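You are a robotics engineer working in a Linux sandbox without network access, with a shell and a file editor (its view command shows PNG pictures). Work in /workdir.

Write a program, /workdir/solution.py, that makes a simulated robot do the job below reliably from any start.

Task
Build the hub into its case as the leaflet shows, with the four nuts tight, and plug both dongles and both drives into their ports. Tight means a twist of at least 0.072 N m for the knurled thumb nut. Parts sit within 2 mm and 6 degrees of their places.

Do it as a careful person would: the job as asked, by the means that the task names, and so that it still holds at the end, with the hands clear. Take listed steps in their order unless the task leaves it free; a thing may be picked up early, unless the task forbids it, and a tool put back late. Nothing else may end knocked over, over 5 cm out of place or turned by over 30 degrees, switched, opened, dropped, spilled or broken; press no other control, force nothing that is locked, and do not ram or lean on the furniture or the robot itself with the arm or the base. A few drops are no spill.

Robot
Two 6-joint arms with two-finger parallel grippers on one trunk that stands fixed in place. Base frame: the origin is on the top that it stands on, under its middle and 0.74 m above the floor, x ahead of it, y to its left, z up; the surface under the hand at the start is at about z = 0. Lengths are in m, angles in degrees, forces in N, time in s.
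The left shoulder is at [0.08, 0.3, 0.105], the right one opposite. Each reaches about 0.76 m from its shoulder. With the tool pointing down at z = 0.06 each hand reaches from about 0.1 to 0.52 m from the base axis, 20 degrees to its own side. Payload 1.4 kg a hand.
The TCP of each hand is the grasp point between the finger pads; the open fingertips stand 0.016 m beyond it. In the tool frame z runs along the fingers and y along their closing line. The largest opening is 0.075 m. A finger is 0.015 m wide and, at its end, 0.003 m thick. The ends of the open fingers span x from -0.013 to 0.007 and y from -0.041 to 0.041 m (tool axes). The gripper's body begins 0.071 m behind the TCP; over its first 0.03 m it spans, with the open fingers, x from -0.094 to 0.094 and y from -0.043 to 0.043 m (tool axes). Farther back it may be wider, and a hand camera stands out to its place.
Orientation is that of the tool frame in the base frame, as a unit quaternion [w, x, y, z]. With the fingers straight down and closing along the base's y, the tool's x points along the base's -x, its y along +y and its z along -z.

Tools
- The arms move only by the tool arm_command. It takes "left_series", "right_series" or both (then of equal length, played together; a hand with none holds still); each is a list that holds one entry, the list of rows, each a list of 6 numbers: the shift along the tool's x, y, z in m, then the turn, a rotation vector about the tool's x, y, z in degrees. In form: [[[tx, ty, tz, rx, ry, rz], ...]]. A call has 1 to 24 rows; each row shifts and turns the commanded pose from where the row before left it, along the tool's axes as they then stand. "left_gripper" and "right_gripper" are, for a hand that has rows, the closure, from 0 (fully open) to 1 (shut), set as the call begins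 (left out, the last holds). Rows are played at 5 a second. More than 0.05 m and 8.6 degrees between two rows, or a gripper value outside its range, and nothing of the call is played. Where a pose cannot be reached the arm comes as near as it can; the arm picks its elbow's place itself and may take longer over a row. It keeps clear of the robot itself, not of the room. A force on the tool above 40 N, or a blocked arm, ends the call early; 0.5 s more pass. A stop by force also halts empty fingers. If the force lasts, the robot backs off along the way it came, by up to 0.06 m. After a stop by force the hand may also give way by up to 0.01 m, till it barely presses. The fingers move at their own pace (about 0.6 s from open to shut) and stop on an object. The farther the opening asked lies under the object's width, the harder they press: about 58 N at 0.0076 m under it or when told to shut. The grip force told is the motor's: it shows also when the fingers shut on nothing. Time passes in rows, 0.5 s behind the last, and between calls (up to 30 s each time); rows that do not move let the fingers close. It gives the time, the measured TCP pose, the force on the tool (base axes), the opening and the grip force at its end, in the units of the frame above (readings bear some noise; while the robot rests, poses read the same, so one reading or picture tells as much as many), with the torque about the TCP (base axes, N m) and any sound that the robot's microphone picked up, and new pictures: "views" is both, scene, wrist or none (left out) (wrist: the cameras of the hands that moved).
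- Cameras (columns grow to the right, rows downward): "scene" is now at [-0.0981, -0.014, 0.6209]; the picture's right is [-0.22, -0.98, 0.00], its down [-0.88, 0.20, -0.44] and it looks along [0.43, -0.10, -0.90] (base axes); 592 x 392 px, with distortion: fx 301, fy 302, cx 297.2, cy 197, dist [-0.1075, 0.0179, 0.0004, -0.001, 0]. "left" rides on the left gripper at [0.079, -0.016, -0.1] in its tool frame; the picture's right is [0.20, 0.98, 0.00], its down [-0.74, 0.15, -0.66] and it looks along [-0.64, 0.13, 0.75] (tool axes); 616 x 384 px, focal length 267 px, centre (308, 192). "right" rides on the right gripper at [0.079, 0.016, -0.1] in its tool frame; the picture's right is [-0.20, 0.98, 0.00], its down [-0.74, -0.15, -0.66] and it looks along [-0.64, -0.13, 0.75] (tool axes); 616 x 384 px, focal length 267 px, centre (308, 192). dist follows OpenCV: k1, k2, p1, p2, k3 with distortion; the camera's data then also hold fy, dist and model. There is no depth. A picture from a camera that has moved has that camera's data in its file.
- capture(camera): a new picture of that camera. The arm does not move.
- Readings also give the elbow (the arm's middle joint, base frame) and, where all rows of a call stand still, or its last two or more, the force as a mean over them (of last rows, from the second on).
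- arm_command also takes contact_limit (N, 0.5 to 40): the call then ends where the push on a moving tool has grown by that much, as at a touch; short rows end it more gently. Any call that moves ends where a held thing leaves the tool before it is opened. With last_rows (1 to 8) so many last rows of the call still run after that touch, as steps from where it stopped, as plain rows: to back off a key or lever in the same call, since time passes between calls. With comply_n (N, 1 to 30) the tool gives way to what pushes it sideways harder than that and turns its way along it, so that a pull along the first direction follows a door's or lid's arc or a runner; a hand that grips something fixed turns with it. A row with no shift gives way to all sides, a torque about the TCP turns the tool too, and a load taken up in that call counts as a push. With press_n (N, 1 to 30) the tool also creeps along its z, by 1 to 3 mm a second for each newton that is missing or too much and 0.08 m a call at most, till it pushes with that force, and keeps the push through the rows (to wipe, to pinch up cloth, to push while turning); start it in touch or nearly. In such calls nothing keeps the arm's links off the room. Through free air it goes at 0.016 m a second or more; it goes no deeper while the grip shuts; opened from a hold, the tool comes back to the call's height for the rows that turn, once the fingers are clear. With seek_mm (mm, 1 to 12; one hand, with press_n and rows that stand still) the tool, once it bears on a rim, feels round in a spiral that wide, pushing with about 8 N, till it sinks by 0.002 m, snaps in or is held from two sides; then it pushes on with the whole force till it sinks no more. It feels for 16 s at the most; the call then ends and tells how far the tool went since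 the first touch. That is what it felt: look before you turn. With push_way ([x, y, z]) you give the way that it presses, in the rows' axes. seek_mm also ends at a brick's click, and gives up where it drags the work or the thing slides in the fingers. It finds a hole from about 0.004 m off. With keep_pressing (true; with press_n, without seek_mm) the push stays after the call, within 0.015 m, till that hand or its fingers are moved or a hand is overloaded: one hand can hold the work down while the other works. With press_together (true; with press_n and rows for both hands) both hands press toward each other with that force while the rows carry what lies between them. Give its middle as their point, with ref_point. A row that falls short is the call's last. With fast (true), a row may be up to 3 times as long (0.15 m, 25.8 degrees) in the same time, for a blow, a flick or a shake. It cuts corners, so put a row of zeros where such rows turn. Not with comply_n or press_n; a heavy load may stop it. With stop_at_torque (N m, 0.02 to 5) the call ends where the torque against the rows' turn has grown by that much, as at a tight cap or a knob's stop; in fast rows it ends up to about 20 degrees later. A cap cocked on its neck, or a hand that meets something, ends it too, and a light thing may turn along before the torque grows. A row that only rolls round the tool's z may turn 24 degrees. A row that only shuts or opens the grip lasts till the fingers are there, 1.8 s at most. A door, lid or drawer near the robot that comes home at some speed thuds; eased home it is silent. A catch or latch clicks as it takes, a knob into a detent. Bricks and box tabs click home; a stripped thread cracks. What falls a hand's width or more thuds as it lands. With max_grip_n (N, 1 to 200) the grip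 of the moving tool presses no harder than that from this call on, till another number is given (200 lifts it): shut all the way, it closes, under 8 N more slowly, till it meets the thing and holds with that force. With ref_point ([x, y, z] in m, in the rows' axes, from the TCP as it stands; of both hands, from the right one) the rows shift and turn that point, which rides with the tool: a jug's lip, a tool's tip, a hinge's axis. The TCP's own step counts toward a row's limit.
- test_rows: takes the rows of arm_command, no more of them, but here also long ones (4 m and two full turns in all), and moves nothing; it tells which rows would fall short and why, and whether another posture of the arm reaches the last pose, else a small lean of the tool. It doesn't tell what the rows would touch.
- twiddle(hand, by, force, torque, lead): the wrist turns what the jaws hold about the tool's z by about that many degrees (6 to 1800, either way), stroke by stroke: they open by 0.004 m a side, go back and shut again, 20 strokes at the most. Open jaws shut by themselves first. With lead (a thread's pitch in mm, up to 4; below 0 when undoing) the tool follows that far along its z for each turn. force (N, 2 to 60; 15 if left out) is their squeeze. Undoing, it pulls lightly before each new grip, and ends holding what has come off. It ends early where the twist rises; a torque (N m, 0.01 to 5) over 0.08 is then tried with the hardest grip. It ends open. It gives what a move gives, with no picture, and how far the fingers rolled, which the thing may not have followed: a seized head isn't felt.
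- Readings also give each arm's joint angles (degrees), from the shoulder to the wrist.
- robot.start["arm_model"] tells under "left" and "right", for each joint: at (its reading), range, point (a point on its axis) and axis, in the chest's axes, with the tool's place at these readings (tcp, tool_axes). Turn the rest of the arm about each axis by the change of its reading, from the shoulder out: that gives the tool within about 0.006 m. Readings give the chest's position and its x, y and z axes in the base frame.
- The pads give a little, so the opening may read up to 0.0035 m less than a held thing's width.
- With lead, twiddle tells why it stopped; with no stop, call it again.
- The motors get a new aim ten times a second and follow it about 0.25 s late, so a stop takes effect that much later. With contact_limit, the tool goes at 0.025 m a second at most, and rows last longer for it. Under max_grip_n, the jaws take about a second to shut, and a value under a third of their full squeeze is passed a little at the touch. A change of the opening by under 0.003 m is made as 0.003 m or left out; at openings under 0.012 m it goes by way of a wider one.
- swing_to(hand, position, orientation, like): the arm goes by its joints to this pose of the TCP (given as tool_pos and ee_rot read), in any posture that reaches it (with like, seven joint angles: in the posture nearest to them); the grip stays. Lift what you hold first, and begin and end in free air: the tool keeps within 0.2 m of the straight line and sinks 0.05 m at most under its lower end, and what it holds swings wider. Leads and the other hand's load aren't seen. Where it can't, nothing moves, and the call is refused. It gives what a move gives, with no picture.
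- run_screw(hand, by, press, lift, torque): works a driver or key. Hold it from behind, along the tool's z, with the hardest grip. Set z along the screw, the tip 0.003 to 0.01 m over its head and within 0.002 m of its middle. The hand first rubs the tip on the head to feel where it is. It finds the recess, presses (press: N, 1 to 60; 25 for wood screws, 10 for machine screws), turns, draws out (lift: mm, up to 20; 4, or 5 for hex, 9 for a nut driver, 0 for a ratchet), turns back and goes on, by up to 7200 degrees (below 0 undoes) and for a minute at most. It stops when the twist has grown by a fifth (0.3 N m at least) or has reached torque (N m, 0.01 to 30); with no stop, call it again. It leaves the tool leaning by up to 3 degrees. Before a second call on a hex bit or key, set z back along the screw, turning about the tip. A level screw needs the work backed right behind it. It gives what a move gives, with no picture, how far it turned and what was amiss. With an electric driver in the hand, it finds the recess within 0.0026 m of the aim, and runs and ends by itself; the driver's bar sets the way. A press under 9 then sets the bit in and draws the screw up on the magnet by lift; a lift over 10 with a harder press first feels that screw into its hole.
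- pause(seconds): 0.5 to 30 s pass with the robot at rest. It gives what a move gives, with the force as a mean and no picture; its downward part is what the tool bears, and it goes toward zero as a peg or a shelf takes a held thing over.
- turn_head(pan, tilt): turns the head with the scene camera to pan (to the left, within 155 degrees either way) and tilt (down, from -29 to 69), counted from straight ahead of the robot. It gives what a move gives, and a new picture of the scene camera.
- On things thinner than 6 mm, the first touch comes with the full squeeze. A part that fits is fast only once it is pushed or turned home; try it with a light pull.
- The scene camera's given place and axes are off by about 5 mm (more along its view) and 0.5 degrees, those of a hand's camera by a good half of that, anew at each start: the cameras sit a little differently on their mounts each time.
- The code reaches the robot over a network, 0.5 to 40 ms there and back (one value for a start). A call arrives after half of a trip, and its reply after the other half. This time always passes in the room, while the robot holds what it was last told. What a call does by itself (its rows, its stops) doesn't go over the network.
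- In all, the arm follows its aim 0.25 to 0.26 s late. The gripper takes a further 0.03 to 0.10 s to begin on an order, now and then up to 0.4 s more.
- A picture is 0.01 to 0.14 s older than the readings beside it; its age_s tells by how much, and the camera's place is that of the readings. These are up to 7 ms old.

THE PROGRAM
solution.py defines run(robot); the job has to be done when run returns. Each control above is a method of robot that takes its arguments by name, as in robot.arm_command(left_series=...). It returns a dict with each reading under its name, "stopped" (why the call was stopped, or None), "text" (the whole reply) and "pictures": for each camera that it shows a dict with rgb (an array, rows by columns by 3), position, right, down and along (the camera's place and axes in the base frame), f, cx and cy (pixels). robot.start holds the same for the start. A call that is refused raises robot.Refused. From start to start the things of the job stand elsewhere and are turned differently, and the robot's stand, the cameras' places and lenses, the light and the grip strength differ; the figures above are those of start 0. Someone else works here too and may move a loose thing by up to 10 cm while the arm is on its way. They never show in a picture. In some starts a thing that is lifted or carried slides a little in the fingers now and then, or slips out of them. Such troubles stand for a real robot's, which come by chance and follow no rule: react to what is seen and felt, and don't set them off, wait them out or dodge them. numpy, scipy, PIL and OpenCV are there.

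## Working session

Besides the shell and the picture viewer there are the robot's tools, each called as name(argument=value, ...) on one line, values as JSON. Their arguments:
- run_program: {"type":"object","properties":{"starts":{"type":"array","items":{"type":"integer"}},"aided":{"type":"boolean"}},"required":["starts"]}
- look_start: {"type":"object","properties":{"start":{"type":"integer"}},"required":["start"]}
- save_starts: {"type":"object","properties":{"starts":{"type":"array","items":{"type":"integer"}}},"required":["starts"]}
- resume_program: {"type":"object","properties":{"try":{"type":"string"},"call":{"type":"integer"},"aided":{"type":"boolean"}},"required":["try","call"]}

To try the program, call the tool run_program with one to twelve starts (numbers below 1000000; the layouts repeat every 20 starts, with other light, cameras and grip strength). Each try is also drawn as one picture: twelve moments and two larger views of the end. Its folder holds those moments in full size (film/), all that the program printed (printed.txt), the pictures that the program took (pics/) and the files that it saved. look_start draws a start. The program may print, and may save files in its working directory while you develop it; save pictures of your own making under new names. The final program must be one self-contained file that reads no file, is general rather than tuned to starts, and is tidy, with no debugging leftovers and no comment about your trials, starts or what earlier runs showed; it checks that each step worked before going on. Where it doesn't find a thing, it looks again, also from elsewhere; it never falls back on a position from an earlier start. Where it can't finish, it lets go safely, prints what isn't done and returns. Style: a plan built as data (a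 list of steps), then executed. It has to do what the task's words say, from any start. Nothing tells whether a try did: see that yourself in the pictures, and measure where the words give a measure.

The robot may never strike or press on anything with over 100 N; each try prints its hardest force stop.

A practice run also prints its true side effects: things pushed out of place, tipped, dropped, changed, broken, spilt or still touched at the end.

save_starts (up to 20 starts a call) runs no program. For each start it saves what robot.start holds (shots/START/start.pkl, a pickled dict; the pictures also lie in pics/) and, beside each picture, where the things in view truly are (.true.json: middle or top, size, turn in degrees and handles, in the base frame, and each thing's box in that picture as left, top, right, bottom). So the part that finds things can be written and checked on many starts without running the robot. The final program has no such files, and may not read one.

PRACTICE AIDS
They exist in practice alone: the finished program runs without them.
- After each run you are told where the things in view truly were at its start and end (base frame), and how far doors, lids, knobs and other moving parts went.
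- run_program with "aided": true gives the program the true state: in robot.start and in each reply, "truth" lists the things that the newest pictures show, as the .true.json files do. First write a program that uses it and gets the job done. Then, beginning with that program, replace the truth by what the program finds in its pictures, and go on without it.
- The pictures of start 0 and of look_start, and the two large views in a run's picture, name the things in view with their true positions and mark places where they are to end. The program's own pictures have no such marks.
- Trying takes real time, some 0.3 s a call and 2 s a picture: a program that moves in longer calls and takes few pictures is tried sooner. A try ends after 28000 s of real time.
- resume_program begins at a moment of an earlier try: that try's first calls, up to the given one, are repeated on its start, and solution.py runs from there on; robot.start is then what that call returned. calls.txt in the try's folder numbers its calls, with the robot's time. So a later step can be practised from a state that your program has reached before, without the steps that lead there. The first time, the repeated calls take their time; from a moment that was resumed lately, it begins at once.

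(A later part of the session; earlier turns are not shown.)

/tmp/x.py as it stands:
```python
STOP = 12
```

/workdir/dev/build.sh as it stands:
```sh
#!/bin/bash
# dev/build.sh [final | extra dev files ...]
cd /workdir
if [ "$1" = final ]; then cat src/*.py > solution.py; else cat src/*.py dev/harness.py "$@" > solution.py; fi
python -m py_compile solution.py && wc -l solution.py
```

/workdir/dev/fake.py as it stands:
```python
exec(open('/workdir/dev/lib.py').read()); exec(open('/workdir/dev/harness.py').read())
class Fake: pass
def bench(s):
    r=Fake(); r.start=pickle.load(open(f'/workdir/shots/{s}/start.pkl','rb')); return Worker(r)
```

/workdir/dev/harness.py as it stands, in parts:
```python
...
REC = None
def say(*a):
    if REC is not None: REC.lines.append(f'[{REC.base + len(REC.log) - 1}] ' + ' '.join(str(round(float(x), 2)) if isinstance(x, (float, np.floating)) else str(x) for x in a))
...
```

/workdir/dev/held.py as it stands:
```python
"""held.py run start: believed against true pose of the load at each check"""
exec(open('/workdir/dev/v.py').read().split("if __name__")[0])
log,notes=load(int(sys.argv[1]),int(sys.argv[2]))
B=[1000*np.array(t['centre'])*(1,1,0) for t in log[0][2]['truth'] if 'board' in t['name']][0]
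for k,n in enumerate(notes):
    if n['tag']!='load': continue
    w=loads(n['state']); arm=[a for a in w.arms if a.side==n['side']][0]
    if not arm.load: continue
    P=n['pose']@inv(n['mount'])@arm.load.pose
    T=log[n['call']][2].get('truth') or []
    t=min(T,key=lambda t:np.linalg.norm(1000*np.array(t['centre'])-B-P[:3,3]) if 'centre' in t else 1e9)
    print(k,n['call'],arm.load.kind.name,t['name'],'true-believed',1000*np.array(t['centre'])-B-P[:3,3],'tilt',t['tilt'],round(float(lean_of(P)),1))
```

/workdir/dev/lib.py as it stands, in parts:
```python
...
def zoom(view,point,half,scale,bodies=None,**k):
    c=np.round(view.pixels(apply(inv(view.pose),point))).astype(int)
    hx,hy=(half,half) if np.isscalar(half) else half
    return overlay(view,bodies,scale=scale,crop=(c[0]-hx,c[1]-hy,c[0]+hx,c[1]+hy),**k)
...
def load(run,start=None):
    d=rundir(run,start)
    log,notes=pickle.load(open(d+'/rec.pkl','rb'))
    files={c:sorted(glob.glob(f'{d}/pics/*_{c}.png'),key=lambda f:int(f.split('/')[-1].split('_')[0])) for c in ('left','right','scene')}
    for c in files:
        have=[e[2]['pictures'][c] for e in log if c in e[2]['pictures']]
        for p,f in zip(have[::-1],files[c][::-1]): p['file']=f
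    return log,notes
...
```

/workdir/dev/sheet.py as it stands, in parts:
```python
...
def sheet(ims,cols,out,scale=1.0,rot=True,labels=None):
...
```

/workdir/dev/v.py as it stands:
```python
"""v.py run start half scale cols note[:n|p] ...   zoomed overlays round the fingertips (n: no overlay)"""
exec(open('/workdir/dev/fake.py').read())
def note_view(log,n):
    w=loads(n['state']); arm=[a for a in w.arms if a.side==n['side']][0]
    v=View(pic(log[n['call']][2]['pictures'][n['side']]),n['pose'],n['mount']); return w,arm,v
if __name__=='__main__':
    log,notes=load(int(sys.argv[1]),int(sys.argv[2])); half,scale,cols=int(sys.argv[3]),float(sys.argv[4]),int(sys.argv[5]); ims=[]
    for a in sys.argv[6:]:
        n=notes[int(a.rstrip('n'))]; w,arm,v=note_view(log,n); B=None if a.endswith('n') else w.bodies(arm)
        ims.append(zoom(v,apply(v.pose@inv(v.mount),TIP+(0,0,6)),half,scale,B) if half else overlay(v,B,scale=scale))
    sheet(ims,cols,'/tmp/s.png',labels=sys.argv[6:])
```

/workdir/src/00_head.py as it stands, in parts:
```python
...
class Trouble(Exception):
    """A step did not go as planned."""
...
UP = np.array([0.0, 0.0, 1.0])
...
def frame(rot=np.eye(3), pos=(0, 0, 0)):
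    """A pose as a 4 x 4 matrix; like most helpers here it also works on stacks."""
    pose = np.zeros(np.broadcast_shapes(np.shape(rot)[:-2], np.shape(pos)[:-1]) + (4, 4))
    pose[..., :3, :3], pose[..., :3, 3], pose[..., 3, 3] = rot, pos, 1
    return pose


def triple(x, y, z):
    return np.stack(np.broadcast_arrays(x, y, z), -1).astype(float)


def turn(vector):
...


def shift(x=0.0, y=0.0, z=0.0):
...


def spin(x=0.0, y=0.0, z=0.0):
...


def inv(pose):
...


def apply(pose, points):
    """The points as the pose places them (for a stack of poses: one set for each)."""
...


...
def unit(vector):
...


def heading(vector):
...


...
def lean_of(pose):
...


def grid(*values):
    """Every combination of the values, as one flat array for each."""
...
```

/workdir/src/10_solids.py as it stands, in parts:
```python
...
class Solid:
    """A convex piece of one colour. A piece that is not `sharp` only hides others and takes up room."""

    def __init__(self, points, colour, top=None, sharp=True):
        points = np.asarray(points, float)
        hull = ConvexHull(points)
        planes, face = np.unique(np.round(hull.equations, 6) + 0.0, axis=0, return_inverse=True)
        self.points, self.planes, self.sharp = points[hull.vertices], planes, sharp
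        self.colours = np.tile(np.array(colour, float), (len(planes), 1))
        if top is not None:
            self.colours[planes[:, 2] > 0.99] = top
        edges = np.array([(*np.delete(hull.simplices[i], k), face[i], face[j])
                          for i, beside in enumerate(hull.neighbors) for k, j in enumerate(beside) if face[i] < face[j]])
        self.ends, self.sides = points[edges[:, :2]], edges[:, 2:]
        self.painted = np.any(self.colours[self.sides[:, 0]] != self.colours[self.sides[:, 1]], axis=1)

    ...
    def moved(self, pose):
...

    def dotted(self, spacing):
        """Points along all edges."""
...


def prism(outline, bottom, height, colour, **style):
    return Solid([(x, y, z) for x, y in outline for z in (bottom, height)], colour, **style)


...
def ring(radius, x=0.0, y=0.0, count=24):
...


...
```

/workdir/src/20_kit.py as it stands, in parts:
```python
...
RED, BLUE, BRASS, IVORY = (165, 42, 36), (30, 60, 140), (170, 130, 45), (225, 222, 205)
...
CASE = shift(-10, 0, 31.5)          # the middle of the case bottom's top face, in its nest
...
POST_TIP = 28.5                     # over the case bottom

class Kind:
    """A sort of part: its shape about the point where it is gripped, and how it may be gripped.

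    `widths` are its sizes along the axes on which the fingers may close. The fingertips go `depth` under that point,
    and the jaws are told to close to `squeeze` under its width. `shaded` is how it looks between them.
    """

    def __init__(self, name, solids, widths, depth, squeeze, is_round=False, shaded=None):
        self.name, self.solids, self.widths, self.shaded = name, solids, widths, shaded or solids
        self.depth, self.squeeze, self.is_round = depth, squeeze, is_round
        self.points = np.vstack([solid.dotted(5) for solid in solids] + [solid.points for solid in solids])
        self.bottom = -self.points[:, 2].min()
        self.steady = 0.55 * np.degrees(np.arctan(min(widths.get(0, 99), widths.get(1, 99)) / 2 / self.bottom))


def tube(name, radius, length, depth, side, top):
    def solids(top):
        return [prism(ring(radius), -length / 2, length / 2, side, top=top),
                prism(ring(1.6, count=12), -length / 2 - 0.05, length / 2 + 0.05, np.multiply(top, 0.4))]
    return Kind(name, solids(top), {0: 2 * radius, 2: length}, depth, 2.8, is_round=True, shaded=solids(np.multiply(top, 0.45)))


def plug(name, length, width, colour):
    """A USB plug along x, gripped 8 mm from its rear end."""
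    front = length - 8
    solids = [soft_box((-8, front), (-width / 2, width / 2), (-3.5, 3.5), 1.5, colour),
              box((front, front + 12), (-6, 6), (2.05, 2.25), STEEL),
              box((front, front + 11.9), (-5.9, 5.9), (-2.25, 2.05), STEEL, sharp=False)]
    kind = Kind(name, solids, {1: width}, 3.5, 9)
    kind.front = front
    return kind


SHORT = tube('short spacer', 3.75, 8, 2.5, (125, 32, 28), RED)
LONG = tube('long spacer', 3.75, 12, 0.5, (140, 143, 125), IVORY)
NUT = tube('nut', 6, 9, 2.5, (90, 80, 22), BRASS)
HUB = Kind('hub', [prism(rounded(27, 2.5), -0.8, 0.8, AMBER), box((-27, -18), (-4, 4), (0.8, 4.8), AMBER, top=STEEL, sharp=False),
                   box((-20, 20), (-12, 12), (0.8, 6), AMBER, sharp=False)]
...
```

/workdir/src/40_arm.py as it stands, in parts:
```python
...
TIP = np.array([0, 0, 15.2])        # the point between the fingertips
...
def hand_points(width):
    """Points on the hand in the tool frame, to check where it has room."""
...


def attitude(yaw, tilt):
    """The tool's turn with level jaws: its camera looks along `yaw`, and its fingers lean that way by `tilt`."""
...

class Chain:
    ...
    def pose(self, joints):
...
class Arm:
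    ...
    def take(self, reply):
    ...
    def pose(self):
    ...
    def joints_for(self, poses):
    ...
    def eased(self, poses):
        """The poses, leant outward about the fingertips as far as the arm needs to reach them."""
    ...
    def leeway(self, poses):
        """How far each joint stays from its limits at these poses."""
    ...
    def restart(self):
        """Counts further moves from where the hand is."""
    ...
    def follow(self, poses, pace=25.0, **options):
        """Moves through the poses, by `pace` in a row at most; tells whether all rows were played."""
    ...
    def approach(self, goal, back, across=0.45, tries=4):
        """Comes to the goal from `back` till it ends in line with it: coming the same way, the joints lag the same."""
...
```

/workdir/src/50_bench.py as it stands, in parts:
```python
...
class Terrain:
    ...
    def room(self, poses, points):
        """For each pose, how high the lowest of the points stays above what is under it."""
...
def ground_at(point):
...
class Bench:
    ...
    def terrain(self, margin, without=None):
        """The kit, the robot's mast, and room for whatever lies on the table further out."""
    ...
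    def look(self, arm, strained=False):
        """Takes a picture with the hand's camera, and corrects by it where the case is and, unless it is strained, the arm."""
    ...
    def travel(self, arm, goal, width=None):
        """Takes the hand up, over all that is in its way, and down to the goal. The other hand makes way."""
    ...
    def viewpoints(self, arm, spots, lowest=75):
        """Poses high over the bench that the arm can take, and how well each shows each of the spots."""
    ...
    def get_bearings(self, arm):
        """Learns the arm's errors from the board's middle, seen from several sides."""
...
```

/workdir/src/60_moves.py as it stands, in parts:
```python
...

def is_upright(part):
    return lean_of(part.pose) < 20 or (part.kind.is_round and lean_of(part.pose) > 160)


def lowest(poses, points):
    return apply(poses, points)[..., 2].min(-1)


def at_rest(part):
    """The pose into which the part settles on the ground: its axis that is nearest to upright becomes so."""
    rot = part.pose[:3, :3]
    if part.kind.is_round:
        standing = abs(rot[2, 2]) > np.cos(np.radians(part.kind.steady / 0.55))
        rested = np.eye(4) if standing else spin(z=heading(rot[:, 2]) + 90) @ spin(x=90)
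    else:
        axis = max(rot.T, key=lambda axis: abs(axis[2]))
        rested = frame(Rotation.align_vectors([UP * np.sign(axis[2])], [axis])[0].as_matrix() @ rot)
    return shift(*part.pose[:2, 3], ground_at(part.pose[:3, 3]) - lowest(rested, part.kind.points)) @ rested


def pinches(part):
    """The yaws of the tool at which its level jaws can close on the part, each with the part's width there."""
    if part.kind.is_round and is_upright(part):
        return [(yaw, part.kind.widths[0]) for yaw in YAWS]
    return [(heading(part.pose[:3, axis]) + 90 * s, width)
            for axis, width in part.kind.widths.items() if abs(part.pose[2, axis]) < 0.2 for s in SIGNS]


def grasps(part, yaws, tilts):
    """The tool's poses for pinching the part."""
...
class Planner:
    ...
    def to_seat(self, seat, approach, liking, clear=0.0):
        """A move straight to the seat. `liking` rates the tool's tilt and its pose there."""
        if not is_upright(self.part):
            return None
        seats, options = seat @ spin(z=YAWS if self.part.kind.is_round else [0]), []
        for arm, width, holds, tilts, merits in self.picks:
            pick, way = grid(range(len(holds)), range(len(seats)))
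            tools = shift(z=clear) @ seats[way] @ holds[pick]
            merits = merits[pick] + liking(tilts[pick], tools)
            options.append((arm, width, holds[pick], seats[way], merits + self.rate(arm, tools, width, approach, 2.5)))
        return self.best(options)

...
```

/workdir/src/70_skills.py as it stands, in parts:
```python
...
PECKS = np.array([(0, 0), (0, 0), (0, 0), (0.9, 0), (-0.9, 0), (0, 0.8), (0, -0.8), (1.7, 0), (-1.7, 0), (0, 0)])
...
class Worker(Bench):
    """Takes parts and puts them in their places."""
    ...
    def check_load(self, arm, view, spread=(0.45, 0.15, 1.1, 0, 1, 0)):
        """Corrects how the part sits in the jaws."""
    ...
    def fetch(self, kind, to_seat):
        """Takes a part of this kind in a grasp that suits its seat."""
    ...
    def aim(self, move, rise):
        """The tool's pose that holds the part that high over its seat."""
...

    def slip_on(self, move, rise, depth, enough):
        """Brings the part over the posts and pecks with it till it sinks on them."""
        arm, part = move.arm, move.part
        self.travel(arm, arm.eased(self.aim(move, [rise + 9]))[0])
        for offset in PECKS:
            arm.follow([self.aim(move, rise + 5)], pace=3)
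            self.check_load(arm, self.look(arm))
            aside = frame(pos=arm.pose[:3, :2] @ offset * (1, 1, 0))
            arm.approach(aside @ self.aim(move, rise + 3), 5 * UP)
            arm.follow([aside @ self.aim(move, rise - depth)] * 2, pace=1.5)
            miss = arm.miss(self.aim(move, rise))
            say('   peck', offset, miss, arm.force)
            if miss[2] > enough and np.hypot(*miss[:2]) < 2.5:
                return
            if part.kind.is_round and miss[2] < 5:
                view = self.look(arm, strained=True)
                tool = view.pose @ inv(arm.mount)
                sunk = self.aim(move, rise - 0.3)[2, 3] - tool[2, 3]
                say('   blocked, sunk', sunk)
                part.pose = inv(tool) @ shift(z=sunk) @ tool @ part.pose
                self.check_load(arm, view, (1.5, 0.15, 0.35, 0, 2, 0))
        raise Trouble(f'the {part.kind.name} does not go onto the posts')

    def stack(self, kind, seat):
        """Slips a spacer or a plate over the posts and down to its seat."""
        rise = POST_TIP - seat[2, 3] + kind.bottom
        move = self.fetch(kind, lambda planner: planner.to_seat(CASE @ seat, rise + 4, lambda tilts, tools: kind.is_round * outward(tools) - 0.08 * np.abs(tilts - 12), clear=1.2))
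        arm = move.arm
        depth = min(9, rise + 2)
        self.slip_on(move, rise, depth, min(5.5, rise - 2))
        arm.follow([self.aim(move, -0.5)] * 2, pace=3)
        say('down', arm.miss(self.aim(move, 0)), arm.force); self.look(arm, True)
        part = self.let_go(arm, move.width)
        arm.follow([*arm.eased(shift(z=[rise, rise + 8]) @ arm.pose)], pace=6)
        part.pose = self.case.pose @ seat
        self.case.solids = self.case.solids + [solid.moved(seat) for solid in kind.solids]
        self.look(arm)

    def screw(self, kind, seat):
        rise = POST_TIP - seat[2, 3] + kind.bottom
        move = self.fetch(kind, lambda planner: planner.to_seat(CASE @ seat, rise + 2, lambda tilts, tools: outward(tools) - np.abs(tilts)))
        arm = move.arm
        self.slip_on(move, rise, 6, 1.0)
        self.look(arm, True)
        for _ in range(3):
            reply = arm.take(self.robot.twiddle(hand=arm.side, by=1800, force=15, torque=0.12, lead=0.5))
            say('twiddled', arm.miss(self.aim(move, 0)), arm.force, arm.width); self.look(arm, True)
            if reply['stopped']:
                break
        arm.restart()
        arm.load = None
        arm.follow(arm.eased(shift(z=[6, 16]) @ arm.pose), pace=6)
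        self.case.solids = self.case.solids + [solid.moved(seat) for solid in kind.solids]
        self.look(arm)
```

```bash
cd /workdir && export OMP_NUM_THREADS=1; python dev/held.py 14 7 | grep " nut" | awk '{$3="";$4="";$5="";$6="";$7="";print}' | sed 's/  */ /g' | paste -sd';' ; python dev/v.py 14 7 34 4.5 4 119 121 123 125 162n 164n 166n 177n
```

```text
121 326 [ 0.93 0.14 -1.01] tilt 1 0.7;123 330 [-0.28 -0.33 -2.73] tilt 0 0.4;125 336 [ 0.48 0.65 -1.19] tilt 0 1.2;127 338 [-0.15 -0.11 0.08] tilt 2 1.2;129 344 [1.78 1.56 2.65] tilt 3 0.8;131 346 [1.73 1.26 2.23] tilt 3 0.8;133 352 [2.34 1.58 3.7 ] tilt 4 0.9;135 354 [1.46 1.16 3.2 ] tilt 5 1.4;137 360 [1.74 1.2 3.74] tilt 4 1.8;139 362 [1.56 0.93 2.83] tilt 4 1.8;141 368 [2.23 1.68 3.74] tilt 4 1.5;143 370 [1.49 1.27 3.22] tilt 5 1.7;145 376 [3.43 2.47 5.7 ] tilt 5 2.1;147 378 [2.93 2.22 5.28] tilt 5 2.2;149 384 [4.17 2.41 5.65] tilt 5 3.4;151 386 [3.04 2.74 6.63] tilt 8 2.8;153 391 [3.78 2.63 7.67] tilt 6 3.5;155 393 [3.45 2.79 6.66] tilt 7 2.7;162 411 [ 0.43 0.59 -0.71] tilt 0 0.4;164 414 [ 0.75 0.02 -0.31] tilt 0 0.3;166 419 [-0.49 -1.15 1.66] tilt 1 0.9;168 421 [-0.11 -1.54 1.58] tilt 1 0.6;170 425 [-0.31 -1.54 2.7 ] tilt 1 0.7;172 427 [-0.97 -1.44 2.83] tilt 1 0.3;174 432 [-0.84 -2.32 2.74] tilt 1 1.0;176 434 [-0.5 -2.28 3.36] tilt 1 0.3
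```

View /tmp/s.png

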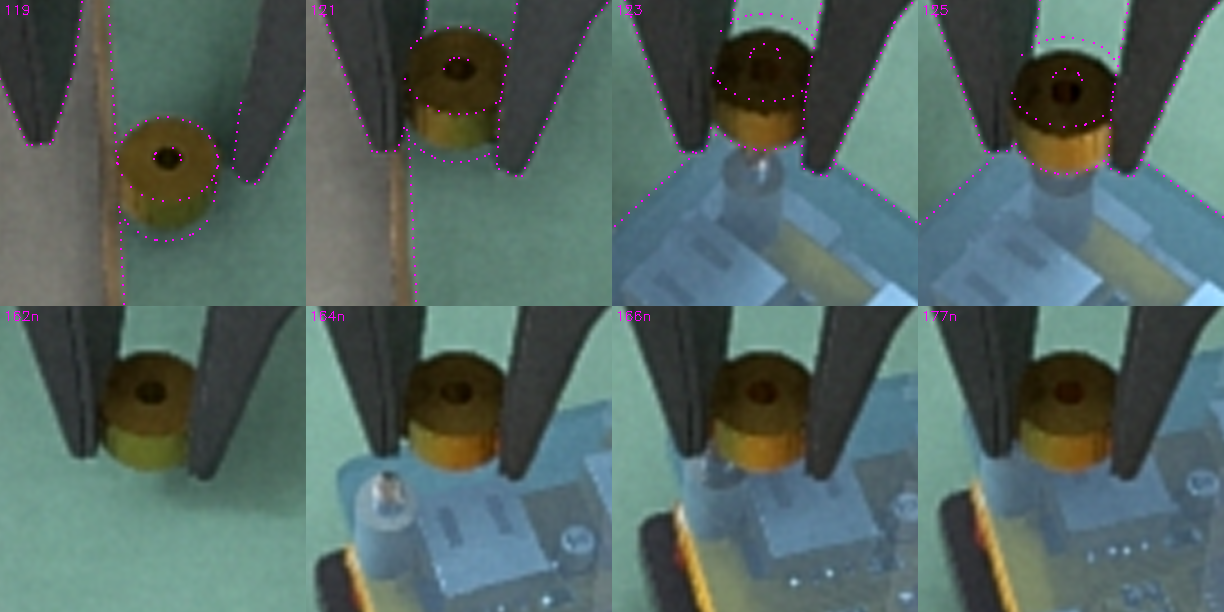

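```bash
cd /workdir && cat > dev/x_survey.py <<'E'
def dev_run(robot):
    self = Worker(robot)
    for arm in self.arms: self.get_bearings(arm)
    for arm in self.arms[::-1]:
        s = 1 if arm.side == 'left' else -1
        spots = triple(*grid(np.arange(-220, 170, 20), s * np.arange(-20, 290, 20), 10)); poses, worth = self.viewpoints(arm, spots); unseen = np.ones(len(spots))
        for _ in range(7):
            b = (worth @ unseen).argmax(); unseen *= 1 - 0.8 * worth[b]; self.travel(arm, poses[b], width=0); self.look(arm)
        say('unseen', (unseen > 0.5).mean())
    seen = {}
    B = [1000*np.array(t['centre'])*(1,1,0) for t in robot.start['truth'] if 'board' in t['name']][0]
    for e in REC.log:
        for t in e[2].get('truth') or []:
            if t['name'] in ('knurled thumb nut', 'long spacer'): seen[tuple(np.round(1000 * np.array(t['centre'][:2]) / 6))] = t
    for t in seen.values():
        c = 1000 * np.array(t['centre']) - B
        yaws, tilts = grid(np.arange(0, 360, 30), [0, 10, 20])
        poses = shift(*(c + (0, 0, 24))) @ attitude(yaws, tilts) @ frame(pos=-TIP)
        arm = min(self.arms, key=lambda a: np.linalg.norm(a.foot - c))
        ok = np.minimum(arm.leeway(poses).min(1), 10) + 20 * np.minimum(self.terrain(8).room(poses, hand_points(20)) - 6, 0) - 0.01 * np.abs(arm.joints_for(poses)[:, 5]) - 0.05 * np.abs(tilts - 10)
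        if ok.max() > 0 and (t['tilt'] > 10 or c[2] < 9):
            self.travel(arm, poses[ok.argmax()], width=20); self.look(arm)
    say('things', len(seen))
E
dev/build.sh dev/x_survey.py
```

```text
1336 solution.py
```

run_program(starts=[1,3,5,9,11,13], aided=true)

```text
start 1: the program ran to its end; ended at 214 s after 88 calls; force stops 0; side effects: none; picture: runs/015_start1/film.png
truly, at the start (base frame, m): soldered hub middle [0.371, 0.23, 0.028], turned -90.0 degrees; case cover middle [0.371, -0.04, 0.026], turned -90.0 degrees; knurled thumb nut middle [0.405, -0.131, 0.006], turned 0.0 degrees; short dongle middle [0.449, 0.205, 0.023], turned -90.0 degrees; long drive middle [0.437, -0.06, 0.023], turned -90.0 degrees; short dongle middle [0.449, -0.015, 0.023], turned -90.0 degrees; long drive middle [0.437, 0.25, 0.023], turned -90.0 degrees; yellow towel middle [0.361, 0.481, 0.022], its own corners [[0.413, 0.592, 0.007], [0.317, 0.58, 0.001], [0.3, 0.523, 0.009], [0.439, 0.389, 0.001]], 20% lying open; teal t-shirt middle [0.318, -0.479, 0.046], its own corners (two of the hem, then the upper outer ends) [[0.219, -0.436, 0.002], [0.251, -0.455, 0.001], [0.221, -0.519, 0.03], [0.221, -0.504, 0.004]], the middle of its top edge [0.376, -0.5, 0.078], 12% lying open; case bottom middle [0.361, 0.095, 0.043], turned -90.0 degrees; case kit board middle [0.371, 0.095, 0.015], turned -90.0 degrees; hub case leaflet middle [0.645, 0.082, 0.133], turned -91.0 degrees
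truly, at the end (base frame, m): soldered hub middle [0.371, 0.23, 0.028], turned -90.0 degrees; case cover middle [0.371, -0.04, 0.026], turned -90.0 degrees; long spacer middle [0.192, 0.061, 0.006], turned -39.0 degrees; long spacer middle [0.24, 0.022, 0.016], turned -112.0 degrees; short spacer middle [0.256, -0.01, 0.019], turned -90.0 degrees; long spacer middle [0.203, -0.004, 0.006], turned -49.0 degrees; short spacer middle [0.256, -0.046, 0.019], turned -90.0 degrees; long spacer middle [0.28, -0.086, 0.016], turned -36.0 degrees; knurled thumb nut middle [0.498, 0.017, 0.015], turned 92.0 degrees; knurled thumb nut middle [0.348, 0.01, 0.015], turned 174.0 degrees; knurled thumb nut middle [0.328, 0.192, 0.015], turned -82.0 degrees; short dongle middle [0.449, 0.205, 0.023], turned -90.0 degrees; long drive middle [0.437, -0.06, 0.023], turned -90.0 degrees; short dongle middle [0.449, -0.015, 0.023], turned -90.0 degrees; long drive middle [0.437, 0.25, 0.023], turned -90.0 degrees; case bottom middle [0.361, 0.095, 0.043], turned -90.0 degrees
[88] things 8
[88] cpu 4.56

start 3: the program ran to its end; ended at 173 s after 76 calls; force stops 0; side effects: none; picture: runs/015_start3/film.png
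truly, at the start (base frame, m): soldered hub middle [0.371, 0.08, 0.028], turned -90.0 degrees; case cover middle [0.371, -0.19, 0.026], turned -90.0 degrees; knurled thumb nut middle [0.389, -0.108, 0.015], turned -18.0 degrees; knurled thumb nut middle [0.366, 0.045, 0.015], turned -178.0 degrees; short dongle middle [0.449, 0.055, 0.023], turned -90.0 degrees; long drive middle [0.437, -0.21, 0.023], turned -90.0 degrees; short dongle middle [0.449, -0.165, 0.023], turned -90.0 degrees; long drive middle [0.437, 0.1, 0.023], turned -90.0 degrees; yellow towel middle [0.361, 0.331, 0.022], its own corners [[0.413, 0.442, 0.007], [0.317, 0.43, 0.001], [0.3, 0.373, 0.009], [0.439, 0.239, 0.001]], 20% lying open; case bottom middle [0.361, -0.055, 0.043], turned -90.0 degrees; case kit board middle [0.371, -0.055, 0.015], turned -90.0 degrees; teal t-shirt middle [0.318, -0.629, 0.046], its own corners (two of the hem, then the upper outer ends) [[0.219, -0.586, 0.002], [0.251, -0.605, 0.001], [0.221, -0.669, 0.03], [0.221, -0.654, 0.004]], the middle of its top edge [0.376, -0.65, 0.078], 12% lying open; hub case leaflet middle [0.64, -0.036, 0.133], turned -89.0 degrees
truly, at the end (base frame, m): soldered hub middle [0.371, 0.08, 0.028], turned -90.0 degrees; case cover middle [0.371, -0.19, 0.026], turned -90.0 degrees; short spacer middle [0.256, 0.05, 0.019], turned -90.0 degrees; long spacer middle [0.18, -0.112, 0.006], turned 131.0 degrees; short spacer middle [0.256, 0.086, 0.019], turned -90.0 degrees; long spacer middle [0.243, 0.018, 0.016], turned 45.0 degrees; short spacer middle [0.256, -0.16, 0.019], turned -90.0 degrees; long spacer middle [0.277, -0.025, 0.016], turned 68.0 degrees; long spacer middle [0.181, -0.23, 0.006], turned -31.0 degrees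; knurled thumb nut middle [0.415, -0.027, 0.015], turned -59.0 degrees; knurled thumb nut middle [0.366, 0.045, 0.015], turned -178.0 degrees; short dongle middle [0.449, 0.055, 0.023], turned -90.0 degrees; long drive middle [0.437, -0.21, 0.023], turned -90.0 degrees; short dongle middle [0.449, -0.165, 0.023], turned -90.0 degrees; long drive middle [0.437, 0.1, 0.023], turned -90.0 degrees; yellow towel middle [0.361, 0.331, 0.022], its own corners [[0.413, 0.442, 0.007], [0.317, 0.43, 0.001], [0.3, 0.373, 0.009], [0.439, 0.239, 0.001]], 20% lying open
[76] ENDED the right arm did not get through
[76] cpu 4.01

start 5: the program ran to its end; ended at 212 s after 88 calls; force stops 0; side effects: none; picture: runs/015_start5/film.png
truly, at the start (base frame, m): soldered hub middle [0.321, 0.18, 0.028], turned -90.0 degrees; case cover middle [0.321, -0.09, 0.026], turned -90.0 degrees; knurled thumb nut middle [0.412, -0.196, 0.005], turned -113.0 degrees; knurled thumb nut middle [0.318, -0.131, 0.015], turned -63.0 degrees; knurled thumb nut middle [0.286, -0.047, 0.015], turned 37.0 degrees; knurled thumb nut middle [0.28, -0.079, 0.015], turned 51.0 degrees; short dongle middle [0.399, 0.155, 0.023], turned -90.0 degrees; long drive middle [0.387, -0.11, 0.023], turned -90.0 degrees; short dongle middle [0.399, -0.065, 0.023], turned -90.0 degrees; long drive middle [0.387, 0.2, 0.023], turned -90.0 degrees; yellow towel middle [0.311, 0.431, 0.022], its own corners [[0.363, 0.542, 0.007], [0.267, 0.53, 0.001], [0.25, 0.473, 0.009], [0.389, 0.339, 0.001]], 20% lying open; teal t-shirt middle [0.268, -0.529, 0.046], its own corners (two of the hem, then the upper outer ends) [[0.169, -0.486, 0.002], [0.201, -0.505, 0.001], [0.171, -0.569, 0.03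], [0.171, -0.554, 0.004]], the middle of its top edge [0.326, -0.55, 0.078], 12% lying open; case bottom middle [0.311, 0.045, 0.043], turned -90.0 degrees; case kit board middle [0.321, 0.045, 0.015], turned -90.0 degrees; hub case leaflet middle [0.591, 0.047, 0.133], turned -91.0 degrees
truly, at the end (base frame, m): soldered hub middle [0.321, 0.18, 0.028], turned -90.0 degrees; case cover middle [0.321, -0.09, 0.026], turned -90.0 degrees; long spacer middle [0.251, 0.03, 0.016], turned 57.0 degrees; long spacer middle [0.174, 0.213, 0.016], turned 131.0 degrees; short spacer middle [0.206, -0.06, 0.019], turned -90.0 degrees; long spacer middle [0.135, 0.01, 0.006], turned -110.0 degrees; short spacer middle [0.206, -0.096, 0.019], turned -90.0 degrees; long spacer middle [0.133, -0.126, 0.006], turned 103.0 degrees; knurled thumb nut middle [0.412, -0.196, 0.005], turned -113.0 degrees; knurled thumb nut middle [0.318, -0.131, 0.015], turned -63.0 degrees; knurled thumb nut middle [0.28, -0.079, 0.015], turned 51.0 degrees; short dongle middle [0.399, 0.155, 0.023], turned -90.0 degrees; long drive middle [0.387, -0.11, 0.023], turned -90.0 degrees; short dongle middle [0.399, -0.065, 0.023], turned -90.0 degrees; long drive middle [0.387, 0.2, 0.023], turned -90.0 degrees; yellow towel middle [0.311, 0.431, 0.022], its own corners [[0.363, 0.542, 0.007], [0.267, 0.53, 0.001], [0.25, 0.473, 0.009], [0.389, 0.339, 0.001]], 20% lying open
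[88] things 8
[88] cpu 4.57

start 9: the program ran to its end; ended at 190 s after 85 calls; force stops 0; side effects: none; picture: runs/015_start9/film.png
truly, at the start (base frame, m): soldered hub middle [0.371, 0.08, 0.028], turned -90.0 degrees; case cover middle [0.371, -0.19, 0.026], turned -90.0 degrees; knurled thumb nut middle [0.407, 0.187, 0.005], turned -136.0 degrees; knurled thumb nut middle [0.364, 0.176, 0.006], turned -151.0 degrees; knurled thumb nut middle [0.46, -0.253, 0.015], turned 3.0 degrees; knurled thumb nut middle [0.504, -0.081, 0.015], turned -164.0 degrees; short dongle middle [0.449, 0.055, 0.023], turned -90.0 degrees; long drive middle [0.437, -0.21, 0.023], turned -90.0 degrees; short dongle middle [0.449, -0.165, 0.023], turned -90.0 degrees; long drive middle [0.437, 0.1, 0.023], turned -90.0 degrees; yellow towel middle [0.361, 0.331, 0.022], its own corners [[0.413, 0.442, 0.007], [0.317, 0.43, 0.001], [0.3, 0.373, 0.009], [0.439, 0.239, 0.001]], 20% lying open; case bottom middle [0.361, -0.055, 0.043], turned -90.0 degrees; case kit board middle [0.371, -0.055, 0.015], turned -90.0 degrees; teal t-shirt middle [0.318, -0.629, 0.046], its own corners (two of the hem, then the upper outer ends) [[0.219, -0.586, 0.002], [0.251, -0.605, 0.001], [0.221, -0.669, 0.03], [0.221, -0.654, 0.004]], the middle of its top edge [0.376, -0.65, 0.078], 12% lying open; hub case leaflet middle [0.644, -0.034, 0.133], turned -89.0 degrees
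truly, at the end (base frame, m): soldered hub middle [0.371, 0.08, 0.028], turned -90.0 degrees; case cover middle [0.371, -0.19, 0.026], turned -90.0 degrees; short spacer middle [0.256, 0.05, 0.019], turned -90.0 degrees; long spacer middle [0.236, -0.074, 0.016], turned 115.0 degrees; short spacer middle [0.256, 0.086, 0.019], turned -90.0 degrees; long spacer middle [0.323, 0.116, 0.016], turned 78.0 degrees; short spacer middle [0.256, -0.16, 0.019], turned -90.0 degrees; long spacer middle [0.171, 0.017, 0.006], turned 42.0 degrees; short spacer middle [0.256, -0.196, 0.019], turned -90.0 degrees; long spacer middle [0.179, -0.234, 0.006], turned 99.0 degrees; knurled thumb nut middle [0.407, 0.187, 0.005], turned -136.0 degrees; knurled thumb nut middle [0.364, 0.176, 0.006], turned -151.0 degrees; knurled thumb nut middle [0.504, -0.081, 0.015], turned -164.0 degrees; short dongle middle [0.449, 0.055, 0.023], turned -90.0 degrees; long drive middle [0.437, -0.21, 0.023], turned -90.0 degrees; short dongle middle [0.449, -0.165, 0.023], turned -90.0 degrees
[85] ENDED the right arm did not get through
[85] cpu 4.33

start 11: the program ran to its end; ended at 107 s after 45 calls; force stops 0; side effects: none; picture: runs/015_start11/film.png
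truly, at the start (base frame, m): soldered hub middle [0.271, 0.08, 0.028], turned -90.0 degrees; case cover middle [0.271, -0.19, 0.026], turned -90.0 degrees; long spacer middle [0.114, 0.093, 0.003], turned 92.0 degrees; knurled thumb nut middle [0.233, -0.186, 0.015], turned -10.0 degrees; knurled thumb nut middle [0.243, -0.232, 0.015], turned 67.0 degrees; knurled thumb nut middle [0.406, -0.247, 0.015], turned -22.0 degrees; short dongle middle [0.349, 0.055, 0.023], turned -90.0 degrees; long drive middle [0.337, -0.21, 0.023], turned -90.0 degrees; short dongle middle [0.349, -0.165, 0.023], turned -90.0 degrees; long drive middle [0.337, 0.1, 0.023], turned -90.0 degrees; yellow towel middle [0.261, 0.331, 0.022], its own corners [[0.313, 0.442, 0.007], [0.217, 0.43, 0.001], [0.2, 0.373, 0.009], [0.339, 0.239, 0.001]], 20% lying open; hub case leaflet middle [0.536, -0.061, 0.133], turned -91.0 degrees; case bottom middle [0.261, -0.055, 0.043], turned -90.0 degrees; case kit board middle [0.271, -0.055, 0.015], turned -90.0 degrees; teal t-shirt middle [0.218, -0.629, 0.046], its own corners (two of the hem, then the upper outer ends) [[0.119, -0.586, 0.002], [0.151, -0.605, 0.001], [0.121, -0.669, 0.03], [0.121, -0.654, 0.004]], the middle of its top edge [0.276, -0.65, 0.078], 12% lying open
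truly, at the end (base frame, m): soldered hub middle [0.271, 0.08, 0.028], turned -90.0 degrees; case cover middle [0.271, -0.19, 0.026], turned -90.0 degrees; long spacer middle [0.125, -0.076, 0.016], turned -46.0 degrees; long spacer middle [0.114, 0.093, 0.003], turned 92.0 degrees; short spacer middle [0.156, -0.16, 0.019], turned -90.0 degrees; short spacer middle [0.156, -0.196, 0.019], turned -90.0 degrees; long spacer middle [0.117, -0.179, 0.006], turned 157.0 degrees; knurled thumb nut middle [0.233, -0.186, 0.015], turned -10.0 degrees; knurled thumb nut middle [0.262, -0.134, 0.015], turned -104.0 degrees; knurled thumb nut middle [0.243, -0.232, 0.015], turned 67.0 degrees; knurled thumb nut middle [0.406, -0.247, 0.015], turned -22.0 degrees; short dongle middle [0.349, 0.055, 0.023], turned -90.0 degrees; long drive middle [0.337, -0.21, 0.023], turned -90.0 degrees; short dongle middle [0.349, -0.165, 0.023], turned -90.0 degrees; long drive middle [0.337, 0.1, 0.023], turned -90.0 degrees; case bottom middle [0.261, -0.055, 0.043], turned -90.0 degrees
[45] ENDED the right arm did not get through
[45] cpu 2.29

start 13: the program ran to its end; ended at 200 s after 85 calls; force stops 0; side effects: none; picture: runs/015_start13/film.png
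truly, at the start (base frame, m): soldered hub middle [0.371, 0.03, 0.028], turned -90.0 degrees; case cover middle [0.371, -0.24, 0.026], turned -90.0 degrees; knurled thumb nut middle [0.439, -0.163, 0.015], turned 142.0 degrees; knurled thumb nut middle [0.421, -0.038, 0.015], turned -92.0 degrees; knurled thumb nut middle [0.463, 0.15, 0.006], turned 149.0 degrees; knurled thumb nut middle [0.33, -0.268, 0.015], turned 166.0 degrees; short dongle middle [0.449, 0.005, 0.023], turned -90.0 degrees; long drive middle [0.437, -0.26, 0.023], turned -90.0 degrees; short dongle middle [0.449, -0.215, 0.023], turned -90.0 degrees; long drive middle [0.437, 0.05, 0.023], turned -90.0 degrees; yellow towel middle [0.361, 0.281, 0.022], its own corners [[0.413, 0.392, 0.007], [0.317, 0.38, 0.001], [0.3, 0.323, 0.009], [0.439, 0.189, 0.001]], 20% lying open; case bottom middle [0.361, -0.105, 0.043], turned -90.0 degrees; case kit board middle [0.371, -0.105, 0.015], turned -90.0 degrees; hub case leaflet middle [0.638, -0.082, 0.133], turned -90.0 degrees; teal t-shirt middle [0.318, -0.679, 0.046], its own corners (two of the hem, then the upper outer ends) [[0.219, -0.636, 0.002], [0.251, -0.655, 0.001], [0.221, -0.719, 0.03], [0.221, -0.704, 0.004]], the middle of its top edge [0.376, -0.7, 0.078], 12% lying open
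truly, at the end (base frame, m): soldered hub middle [0.371, 0.03, 0.028], turned -90.0 degrees; case cover middle [0.371, -0.24, 0.026], turned -90.0 degrees; short spacer middle [0.256, 0.0, 0.019], turned -90.0 degrees; long spacer middle [0.267, -0.103, 0.016], turned 150.0 degrees; short spacer middle [0.256, 0.036, 0.019], turned -90.0 degrees; long spacer middle [0.211, -0.014, 0.006], turned -45.0 degrees; short spacer middle [0.256, -0.21, 0.019], turned -90.0 degrees; short spacer middle [0.256, -0.246, 0.019], turned -90.0 degrees; long spacer middle [0.164, -0.258, 0.006], turned -30.0 degrees; knurled thumb nut middle [0.421, -0.038, 0.015], turned -92.0 degrees; knurled thumb nut middle [0.463, 0.15, 0.006], turned 149.0 degrees; knurled thumb nut middle [0.33, -0.268, 0.015], turned 166.0 degrees; short dongle middle [0.449, 0.005, 0.023], turned -90.0 degrees; long drive middle [0.437, -0.26, 0.023], turned -90.0 degrees; short dongle middle [0.449, -0.215, 0.023], turned -90.0 degrees; long drive middle [0.437, 0.05, 0.023], turned -90.0 degrees
[85] ENDED the right arm did not get through
[85] cpu 4.25
```

```bash
cd /workdir && export OMP_NUM_THREADS=1; grep -h "!" runs/015_start*/log.txt | cut -c1-260; cat > dev/crops.py <<'E'
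"""crops.py name cols run:start ... closest view of each odd-lying thing"""
exec(open('/workdir/dev/v.py').read().split("if __name__")[0])
def things(log):
    B=[1000*np.array(t['centre'])*(1,1,0) for t in log[0][2]['truth'] if 'board' in t['name']][0]; seen={}
    for e in log:
        for t in e[2].get('truth') or []:
            if t['name'] in ('knurled thumb nut','long spacer'):
                c=1000*np.array(t['centre'])-B
                if not any(np.linalg.norm(c-o['c'])<4 for o in seen.values()): seen[len(seen)]=dict(t,c=c)
    return list(seen.values())
if __name__=='__main__':
    ims=[];labels=[]
    for a in sys.argv[3:]:
        log,notes=load(*map(int,a.split(':')))
        for t in things(log):
            if sys.argv[1] not in t['name'] or (t['tilt']<10 and t['c'][2]>9): continue
            d=[(np.linalg.norm(n['pose'][:3,3]-t['c']),k) for k,n in enumerate(notes) for p in [apply(inv(n['pose']),t['c'])] if abs(p[0]/p[2])<1.05 and abs(p[1]/p[2])<0.6 and p[2]>0]
            for dist,k in sorted(d)[:2]:
                w,arm,v=note_view(log,notes[k]); h=int(3000/dist); ims.append(zoom(v,t['c'],h,75/h)); labels.append(f"{a} {t['tilt']} {t['c'][:2].astype(int)}")
    sheet(ims,int(sys.argv[2]),'/tmp/s.png',labels=labels)
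E
python dev/crops.py nut 8 15:1 15:3 15:5 15:9 15:13
```

```text
[45]    ! arm_command None ["right hand out of reach, approached as far as the arm can: row 17 (row 17: the arm would meet the robot's body; short by 0.002 m and 5.0 degrees)"]
[85]    ! arm_command None ["right hand out of reach, approached as far as the arm can: row 11 (row 11: the arm would meet the robot's body; short by 0.008 m and 1.0 degrees)"]
[76]    ! arm_command None ["right hand out of reach, approached as far as the arm can: row 18 (row 18: the arm would meet the robot's body; short by 0.006 m and 1.0 degrees)"]
[85]    ! arm_command None ["right hand out of reach, approached as far as the arm can: row 13 (row 13: the arm would meet the robot's body; short by 0.007 m and 2.0 degrees)"]
```

View /tmp/s.png

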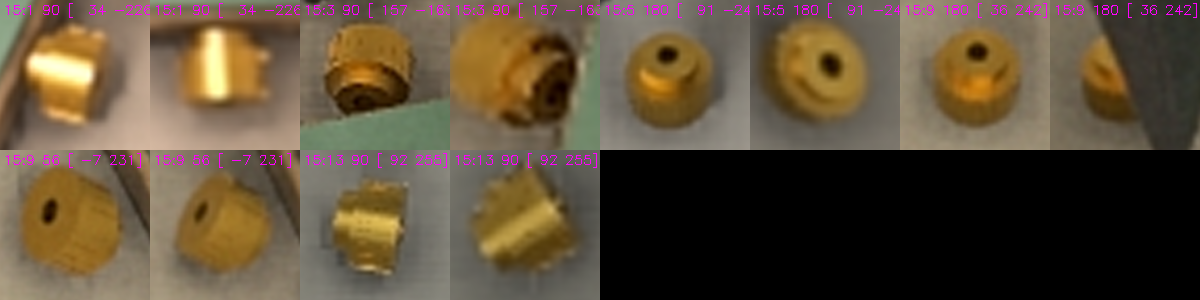

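```bash
cd /workdir && python - <<'E'
p='src/20_kit.py'; s=open(p).read()
a=s.index("class Kind:"); b=s.index("def plug(")
s=s[:a]+'''class Kind:
    """A sort of part: its shape about the point where it is gripped, and how it may be gripped.

    `widths` are its sizes along the axes on which the fingers may close. The fingertips go `depth` under that point,
    and the jaws are told to close to `squeeze` under its width. `shaded` is how it looks between them. A round part
    has `rests`, the leans of its axis at which it stays, and rights itself from `steady` degrees beside them.
    """

    def __init__(self, name, solids, widths, depth, squeeze, shaded=None, rests=(), steady=15):
        self.name, self.solids, self.widths, self.shaded = name, solids, widths, shaded or solids
        self.depth, self.squeeze, self.rests, self.steady = depth, squeeze, np.array(rests), steady
        self.points = np.vstack([solid.dotted(5) for solid in solids] + [solid.points for solid in solids])
        self.bottom, self.is_round = -self.points[:, 2].min(), bool(rests)
        self.flips = self.is_round and len(rests) == 2


def tube(name, length, sections, side, top, depth, squeeze, rests):
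    """A round part with a bore, from sections of (radius, bottom, top)."""
    def solids(top):
        return ([prism(ring(radius), low, high, side, top=top, bottom=top) for radius, low, high in sections]
                + [prism(ring(1.5, count=12), -length / 2 - 0.05, length / 2 + 0.05, np.multiply(top, 0.35))])
    return Kind(name, solids(top), {0: 2 * sections[0][0], 2: length}, depth, squeeze, solids(np.multiply(top, 0.45)), rests)


'''+s[b:]
a=s.index("SHORT = tube"); b=s.index("HUB = Kind")
s=s[:a]+'''SHORT = tube('short spacer', 8, [(3.75, -4, 4)], (125, 32, 28), RED, 2.0, 2.8, (0, 90))
LONG = tube('long spacer', 12, [(3.75, -6, 6)], (140, 143, 125), IVORY, 0.0, 2.8, (0, 90))
NUT = tube('nut', 9, [(6, -1.5, 4.5), (4, -4.5, -1.5)], (120, 95, 28), BRASS, 2.0, 4, (0, 56.3, 90, 180))
'''+s[b:]
open(p,'w').write(s)
p='src/10_solids.py'; s=open(p).read()
s=s.replace("def __init__(self, points, colour, top=None, sharp=True):","def __init__(self, points, colour, top=None, bottom=None, sharp=True):")
s=s.replace("""        if top is not None:
            self.colours[planes[:, 2] > 0.99] = top
""","""        for way, paint in ((1, top), (-1, bottom)):
            if paint is not None:
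                self.colours[way * planes[:, 2] > 0.99] = paint
""")
s=s.replace("""def prism(outline, bottom, height, colour, **style):
    return Solid([(x, y, z) for x, y in outline for z in (bottom, height)], colour, **style)""","""def prism(outline, low, high, colour, **style):
    return Solid([(x, y, z) for x, y in outline for z in (low, high)], colour, **style)""")
open(p,'w').write(s)

p='src/60_moves.py'; s=open(p).read()
a=s.index("def is_upright"); b=s.index("def pinches(")
s=s[:a]+'''def is_upright(part):
    return lean_of(part.pose) < 20


def lowest(poses, points):
    return apply(poses, points)[..., 2].min(-1)


def rested(kind, poses):
    """The poses into which parts of this kind would settle from these, and by how many degrees they turn for that."""
    rots = poses[:, :3, :3]
    if kind.is_round:
        axes = rots[:, :, 2] * np.where(kind.flips & (rots[:, 2:, 2] < 0), -1, 1)
        leans = np.degrees(np.arccos(np.clip(axes[:, 2], -1, 1)))
        rests = kind.rests[np.abs(leans[:, None] - kind.rests).argmin(1)]
        settled, turns = spin(z=heading(axes) + 90) @ spin(x=rests), np.abs(leans - rests)
    else:
        axes = rots[np.arange(len(rots)), :, np.abs(rots[:, 2]).argmax(1)]
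        axes *= np.sign(axes[:, 2:])
        turns = np.degrees(np.arccos(np.clip(axes[:, 2], -1, 1)))
        settled = frame(turn(unit(np.cross(axes, UP)) * turns[:, None]) @ rots)
    return shift(*poses[:, :2, 3].T, ground_at(poses[:, :3, 3]) - lowest(settled, kind.points)) @ settled, turns


def at_rest(part):
    return rested(part.kind, part.pose[None])[0][0]


'''+s[b:]
s=s.replace("    if part.kind.is_round and is_upright(part):\n        return [(yaw","    if part.kind.is_round and abs(part.pose[2, 2]) > 0.9:\n        return [(yaw")
open(p,'w').write(s)

p='src/70_skills.py'; s=open(p).read()
a=s.index("    def slip_on("); b=s.index("    def stack(")
s=s[:a]+'''    def slip_on(self, move, rise, depth):
        """Brings the part over the posts and pecks with it till it sinks on them."""
        arm, part = move.arm, move.part
        self.travel(arm, arm.eased(self.aim(move, [rise + 9]))[0])
        for offset in PECKS:
            arm.follow([self.aim(move, rise + 5)], pace=3)
            self.check_load(arm, self.look(arm))
            aside = frame(pos=arm.pose[:3, :2] @ offset * (1, 1, 0))
            arm.approach(aside @ self.aim(move, rise + 3), 5 * UP)
            arm.follow([aside @ self.aim(move, rise - depth)] * 2, pace=1.5)
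            miss = arm.miss(self.aim(move, rise))
            say('   peck', offset, miss, arm.force)
            if miss[2] > min(5.5, rise - 2) > 2 and np.hypot(*miss[:2]) < 2.5:
                return
            if part.kind.is_round and miss[2] < 5:
                view = self.look(arm, strained=True)
                tool = view.pose @ inv(arm.mount)
                self.check_load(arm, view, (0.7, 0.15, 0.3, 0, 1, 0))
                off = self.aim(move, rise - 0.3)[:3, 3] - tool[:3, 3]
                say('   blocked, sunk', off)
                if part.kind is NUT and off[2] > 0.8:
                    return
                part.pose = inv(tool) @ shift(z=off[2]) @ tool @ part.pose
                self.check_load(arm, view, (1.5, 0.15, 0.35, 0, 2, 0))
        raise Trouble(f'the {part.kind.name} does not go onto the posts')

'''+s[b:]
s=s.replace("""        depth = min(9, rise + 2)
        self.slip_on(move, rise, depth, min(5.5, rise - 2))
""","""        self.slip_on(move, rise, min(9, rise + 2))
""")
a=s.index("    def screw(")
s=s[:a]+'''    def screw(self, kind, seat):
        rise = POST_TIP - seat[2, 3] + kind.bottom
        move = self.fetch(kind, lambda planner: planner.to_seat(
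            CASE @ seat, rise + 2, lambda arm, tilts, tools: -np.abs(tilts) - 0.05 * np.abs(arm.joints_for(tools)[:, 5])))
        arm = move.arm
        self.slip_on(move, rise, 6)
        arm.follow([self.aim(move, rise - 3)], pace=1.5)
        say('joints', arm.joints)
        for by in (200, 720, 720, 720):
            reply = arm.take(self.robot.twiddle(hand=arm.side, by=by, force=15, torque=0.12, lead=0.5))
            say('twiddled', arm.miss(self.aim(move, 0)), arm.force, arm.width, arm.joints[5]); self.look(arm, True)
            if reply['stopped']:
                break
        arm.restart()
        arm.load = None
        arm.follow(arm.eased(shift(z=[6, 16]) @ arm.pose), pace=6)
        self.case.solids = self.case.solids + [solid.moved(seat) for solid in kind.solids]
        self.look(arm)


'''
s=s.replace("lambda tilts, tools: kind.is_round","lambda arm, tilts, tools: kind.is_round")
open(p,'w').write(s)
p='src/60_moves.py'; s=open(p).read()
s=s.replace("liking(tilts[pick], tools)","liking(arm, tilts[pick], tools)")
open(p,'w').write(s)
E
cat > dev/resume.sh <<'E'
#!/bin/bash
# resume.sh run start step [stop] [extra files]: builds a program that goes on from that checkpoint, prints the call
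cd /workdir; f=$(ls runs/$(printf %03d $1)_start$2/state_$3_*.bin | head -1); call=$(basename $f .bin | cut -d_ -f3)
echo "RESUME = ($3, $call, '$(base64 -w0 $f)'); STOP = ${4:-None}" > /tmp/resume.py
dev/build.sh "${@:5}" /tmp/resume.py; echo "try $(basename $(dirname $f)) call $call"
E
chmod +x dev/resume.sh; dev/resume.sh 14 7 10 12 dev/x_truthfind.py; head -3 runs/014_start7/calls.txt; sed -n 316,319p runs/014_start7/calls.txt
```

```text
1351 solution.py
try 014_start7 call 317
1 0.8 s arm_command
2 0.8 s capture
3 2.0 s arm_command
316 562.2 s arm_command
317 562.2 s capture
318 568.6 s arm_command
319 573.0 s arm_command
```

resume_program(try="014_start7", call=317, aided=true)

```text
start 7: the program ran to its end; ended at 756 s after 90 calls; force stops 0; side effects: hc cover is still touched; hc nut1 is still touched; hc nut3 is still touched; picture: runs/016_start7/film.png
truly, at the start (base frame, m): soldered hub middle [0.371, 0.13, 0.028], turned -90.0 degrees; case cover middle [0.371, -0.14, 0.026], turned -90.0 degrees; knurled thumb nut middle [0.451, 0.207, 0.015], turned -100.0 degrees; short dongle middle [0.449, 0.105, 0.023], turned -90.0 degrees; long drive middle [0.437, -0.16, 0.023], turned -90.0 degrees; short dongle middle [0.449, -0.115, 0.023], turned -90.0 degrees; long drive middle [0.437, 0.15, 0.023], turned -90.0 degrees; yellow towel middle [0.361, 0.381, 0.022], its own corners [[0.413, 0.492, 0.007], [0.317, 0.48, 0.001], [0.3, 0.423, 0.009], [0.439, 0.289, 0.001]], 20% lying open; teal t-shirt middle [0.318, -0.579, 0.046], its own corners (two of the hem, then the upper outer ends) [[0.219, -0.536, 0.002], [0.251, -0.555, 0.001], [0.221, -0.619, 0.03], [0.221, -0.604, 0.004]], the middle of its top edge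 [0.376, -0.6, 0.078], 12% lying open; case bottom middle [0.361, -0.005, 0.043], turned -90.0 degrees; case kit board middle [0.371, -0.005, 0.015], turned -90.0 degrees; hub case leaflet middle [0.643, -0.021, 0.133], turned -89.0 degrees
truly, at the end (base frame, m): soldered hub middle [0.263, -0.375, 0.147], turned 42.0 degrees; case cover middle [0.259, -0.373, 0.157], turned 42.0 degrees; long spacer middle [0.266, -0.342, 0.146], turned 148.0 degrees; long spacer middle [0.232, -0.373, 0.136], turned 20.0 degrees; long spacer middle [0.258, -0.407, 0.154], turned 119.0 degrees; long spacer middle [0.292, -0.377, 0.164], turned 48.0 degrees; knurled thumb nut middle [0.379, 0.038, 0.015], turned 64.0 degrees; knurled thumb nut middle [0.286, -0.374, 0.178], turned -14.0 degrees; knurled thumb nut middle [0.338, 0.019, 0.056], turned -112.0 degrees; short dongle middle [0.449, 0.105, 0.023], turned -90.0 degrees; long drive middle [0.437, -0.16, 0.023], turned -90.0 degrees; short dongle middle [0.449, -0.115, 0.023], turned -90.0 degrees; long drive middle [0.437, 0.15, 0.023], turned -90.0 degrees; case bottom middle [0.264, -0.376, 0.146], turned 42.0 degrees; case kit board middle [0.371, -0.005, 0.015], turned -90.0 degrees; teal t-shirt middle [0.318, -0.579, 0.046], its own corners (two of the hem, then the upper outer ends) [[0.219, -0.536, 0.002], [0.251, -0.555, 0.001], [0.221, -0.619, 0.03], [0.221, -0.604, 0.004]], the middle of its top edge [0.376, -0.6, 0.078], 12% lying open
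[407] ENDED the nut does not go onto the posts
[407] cpu 5.18
```

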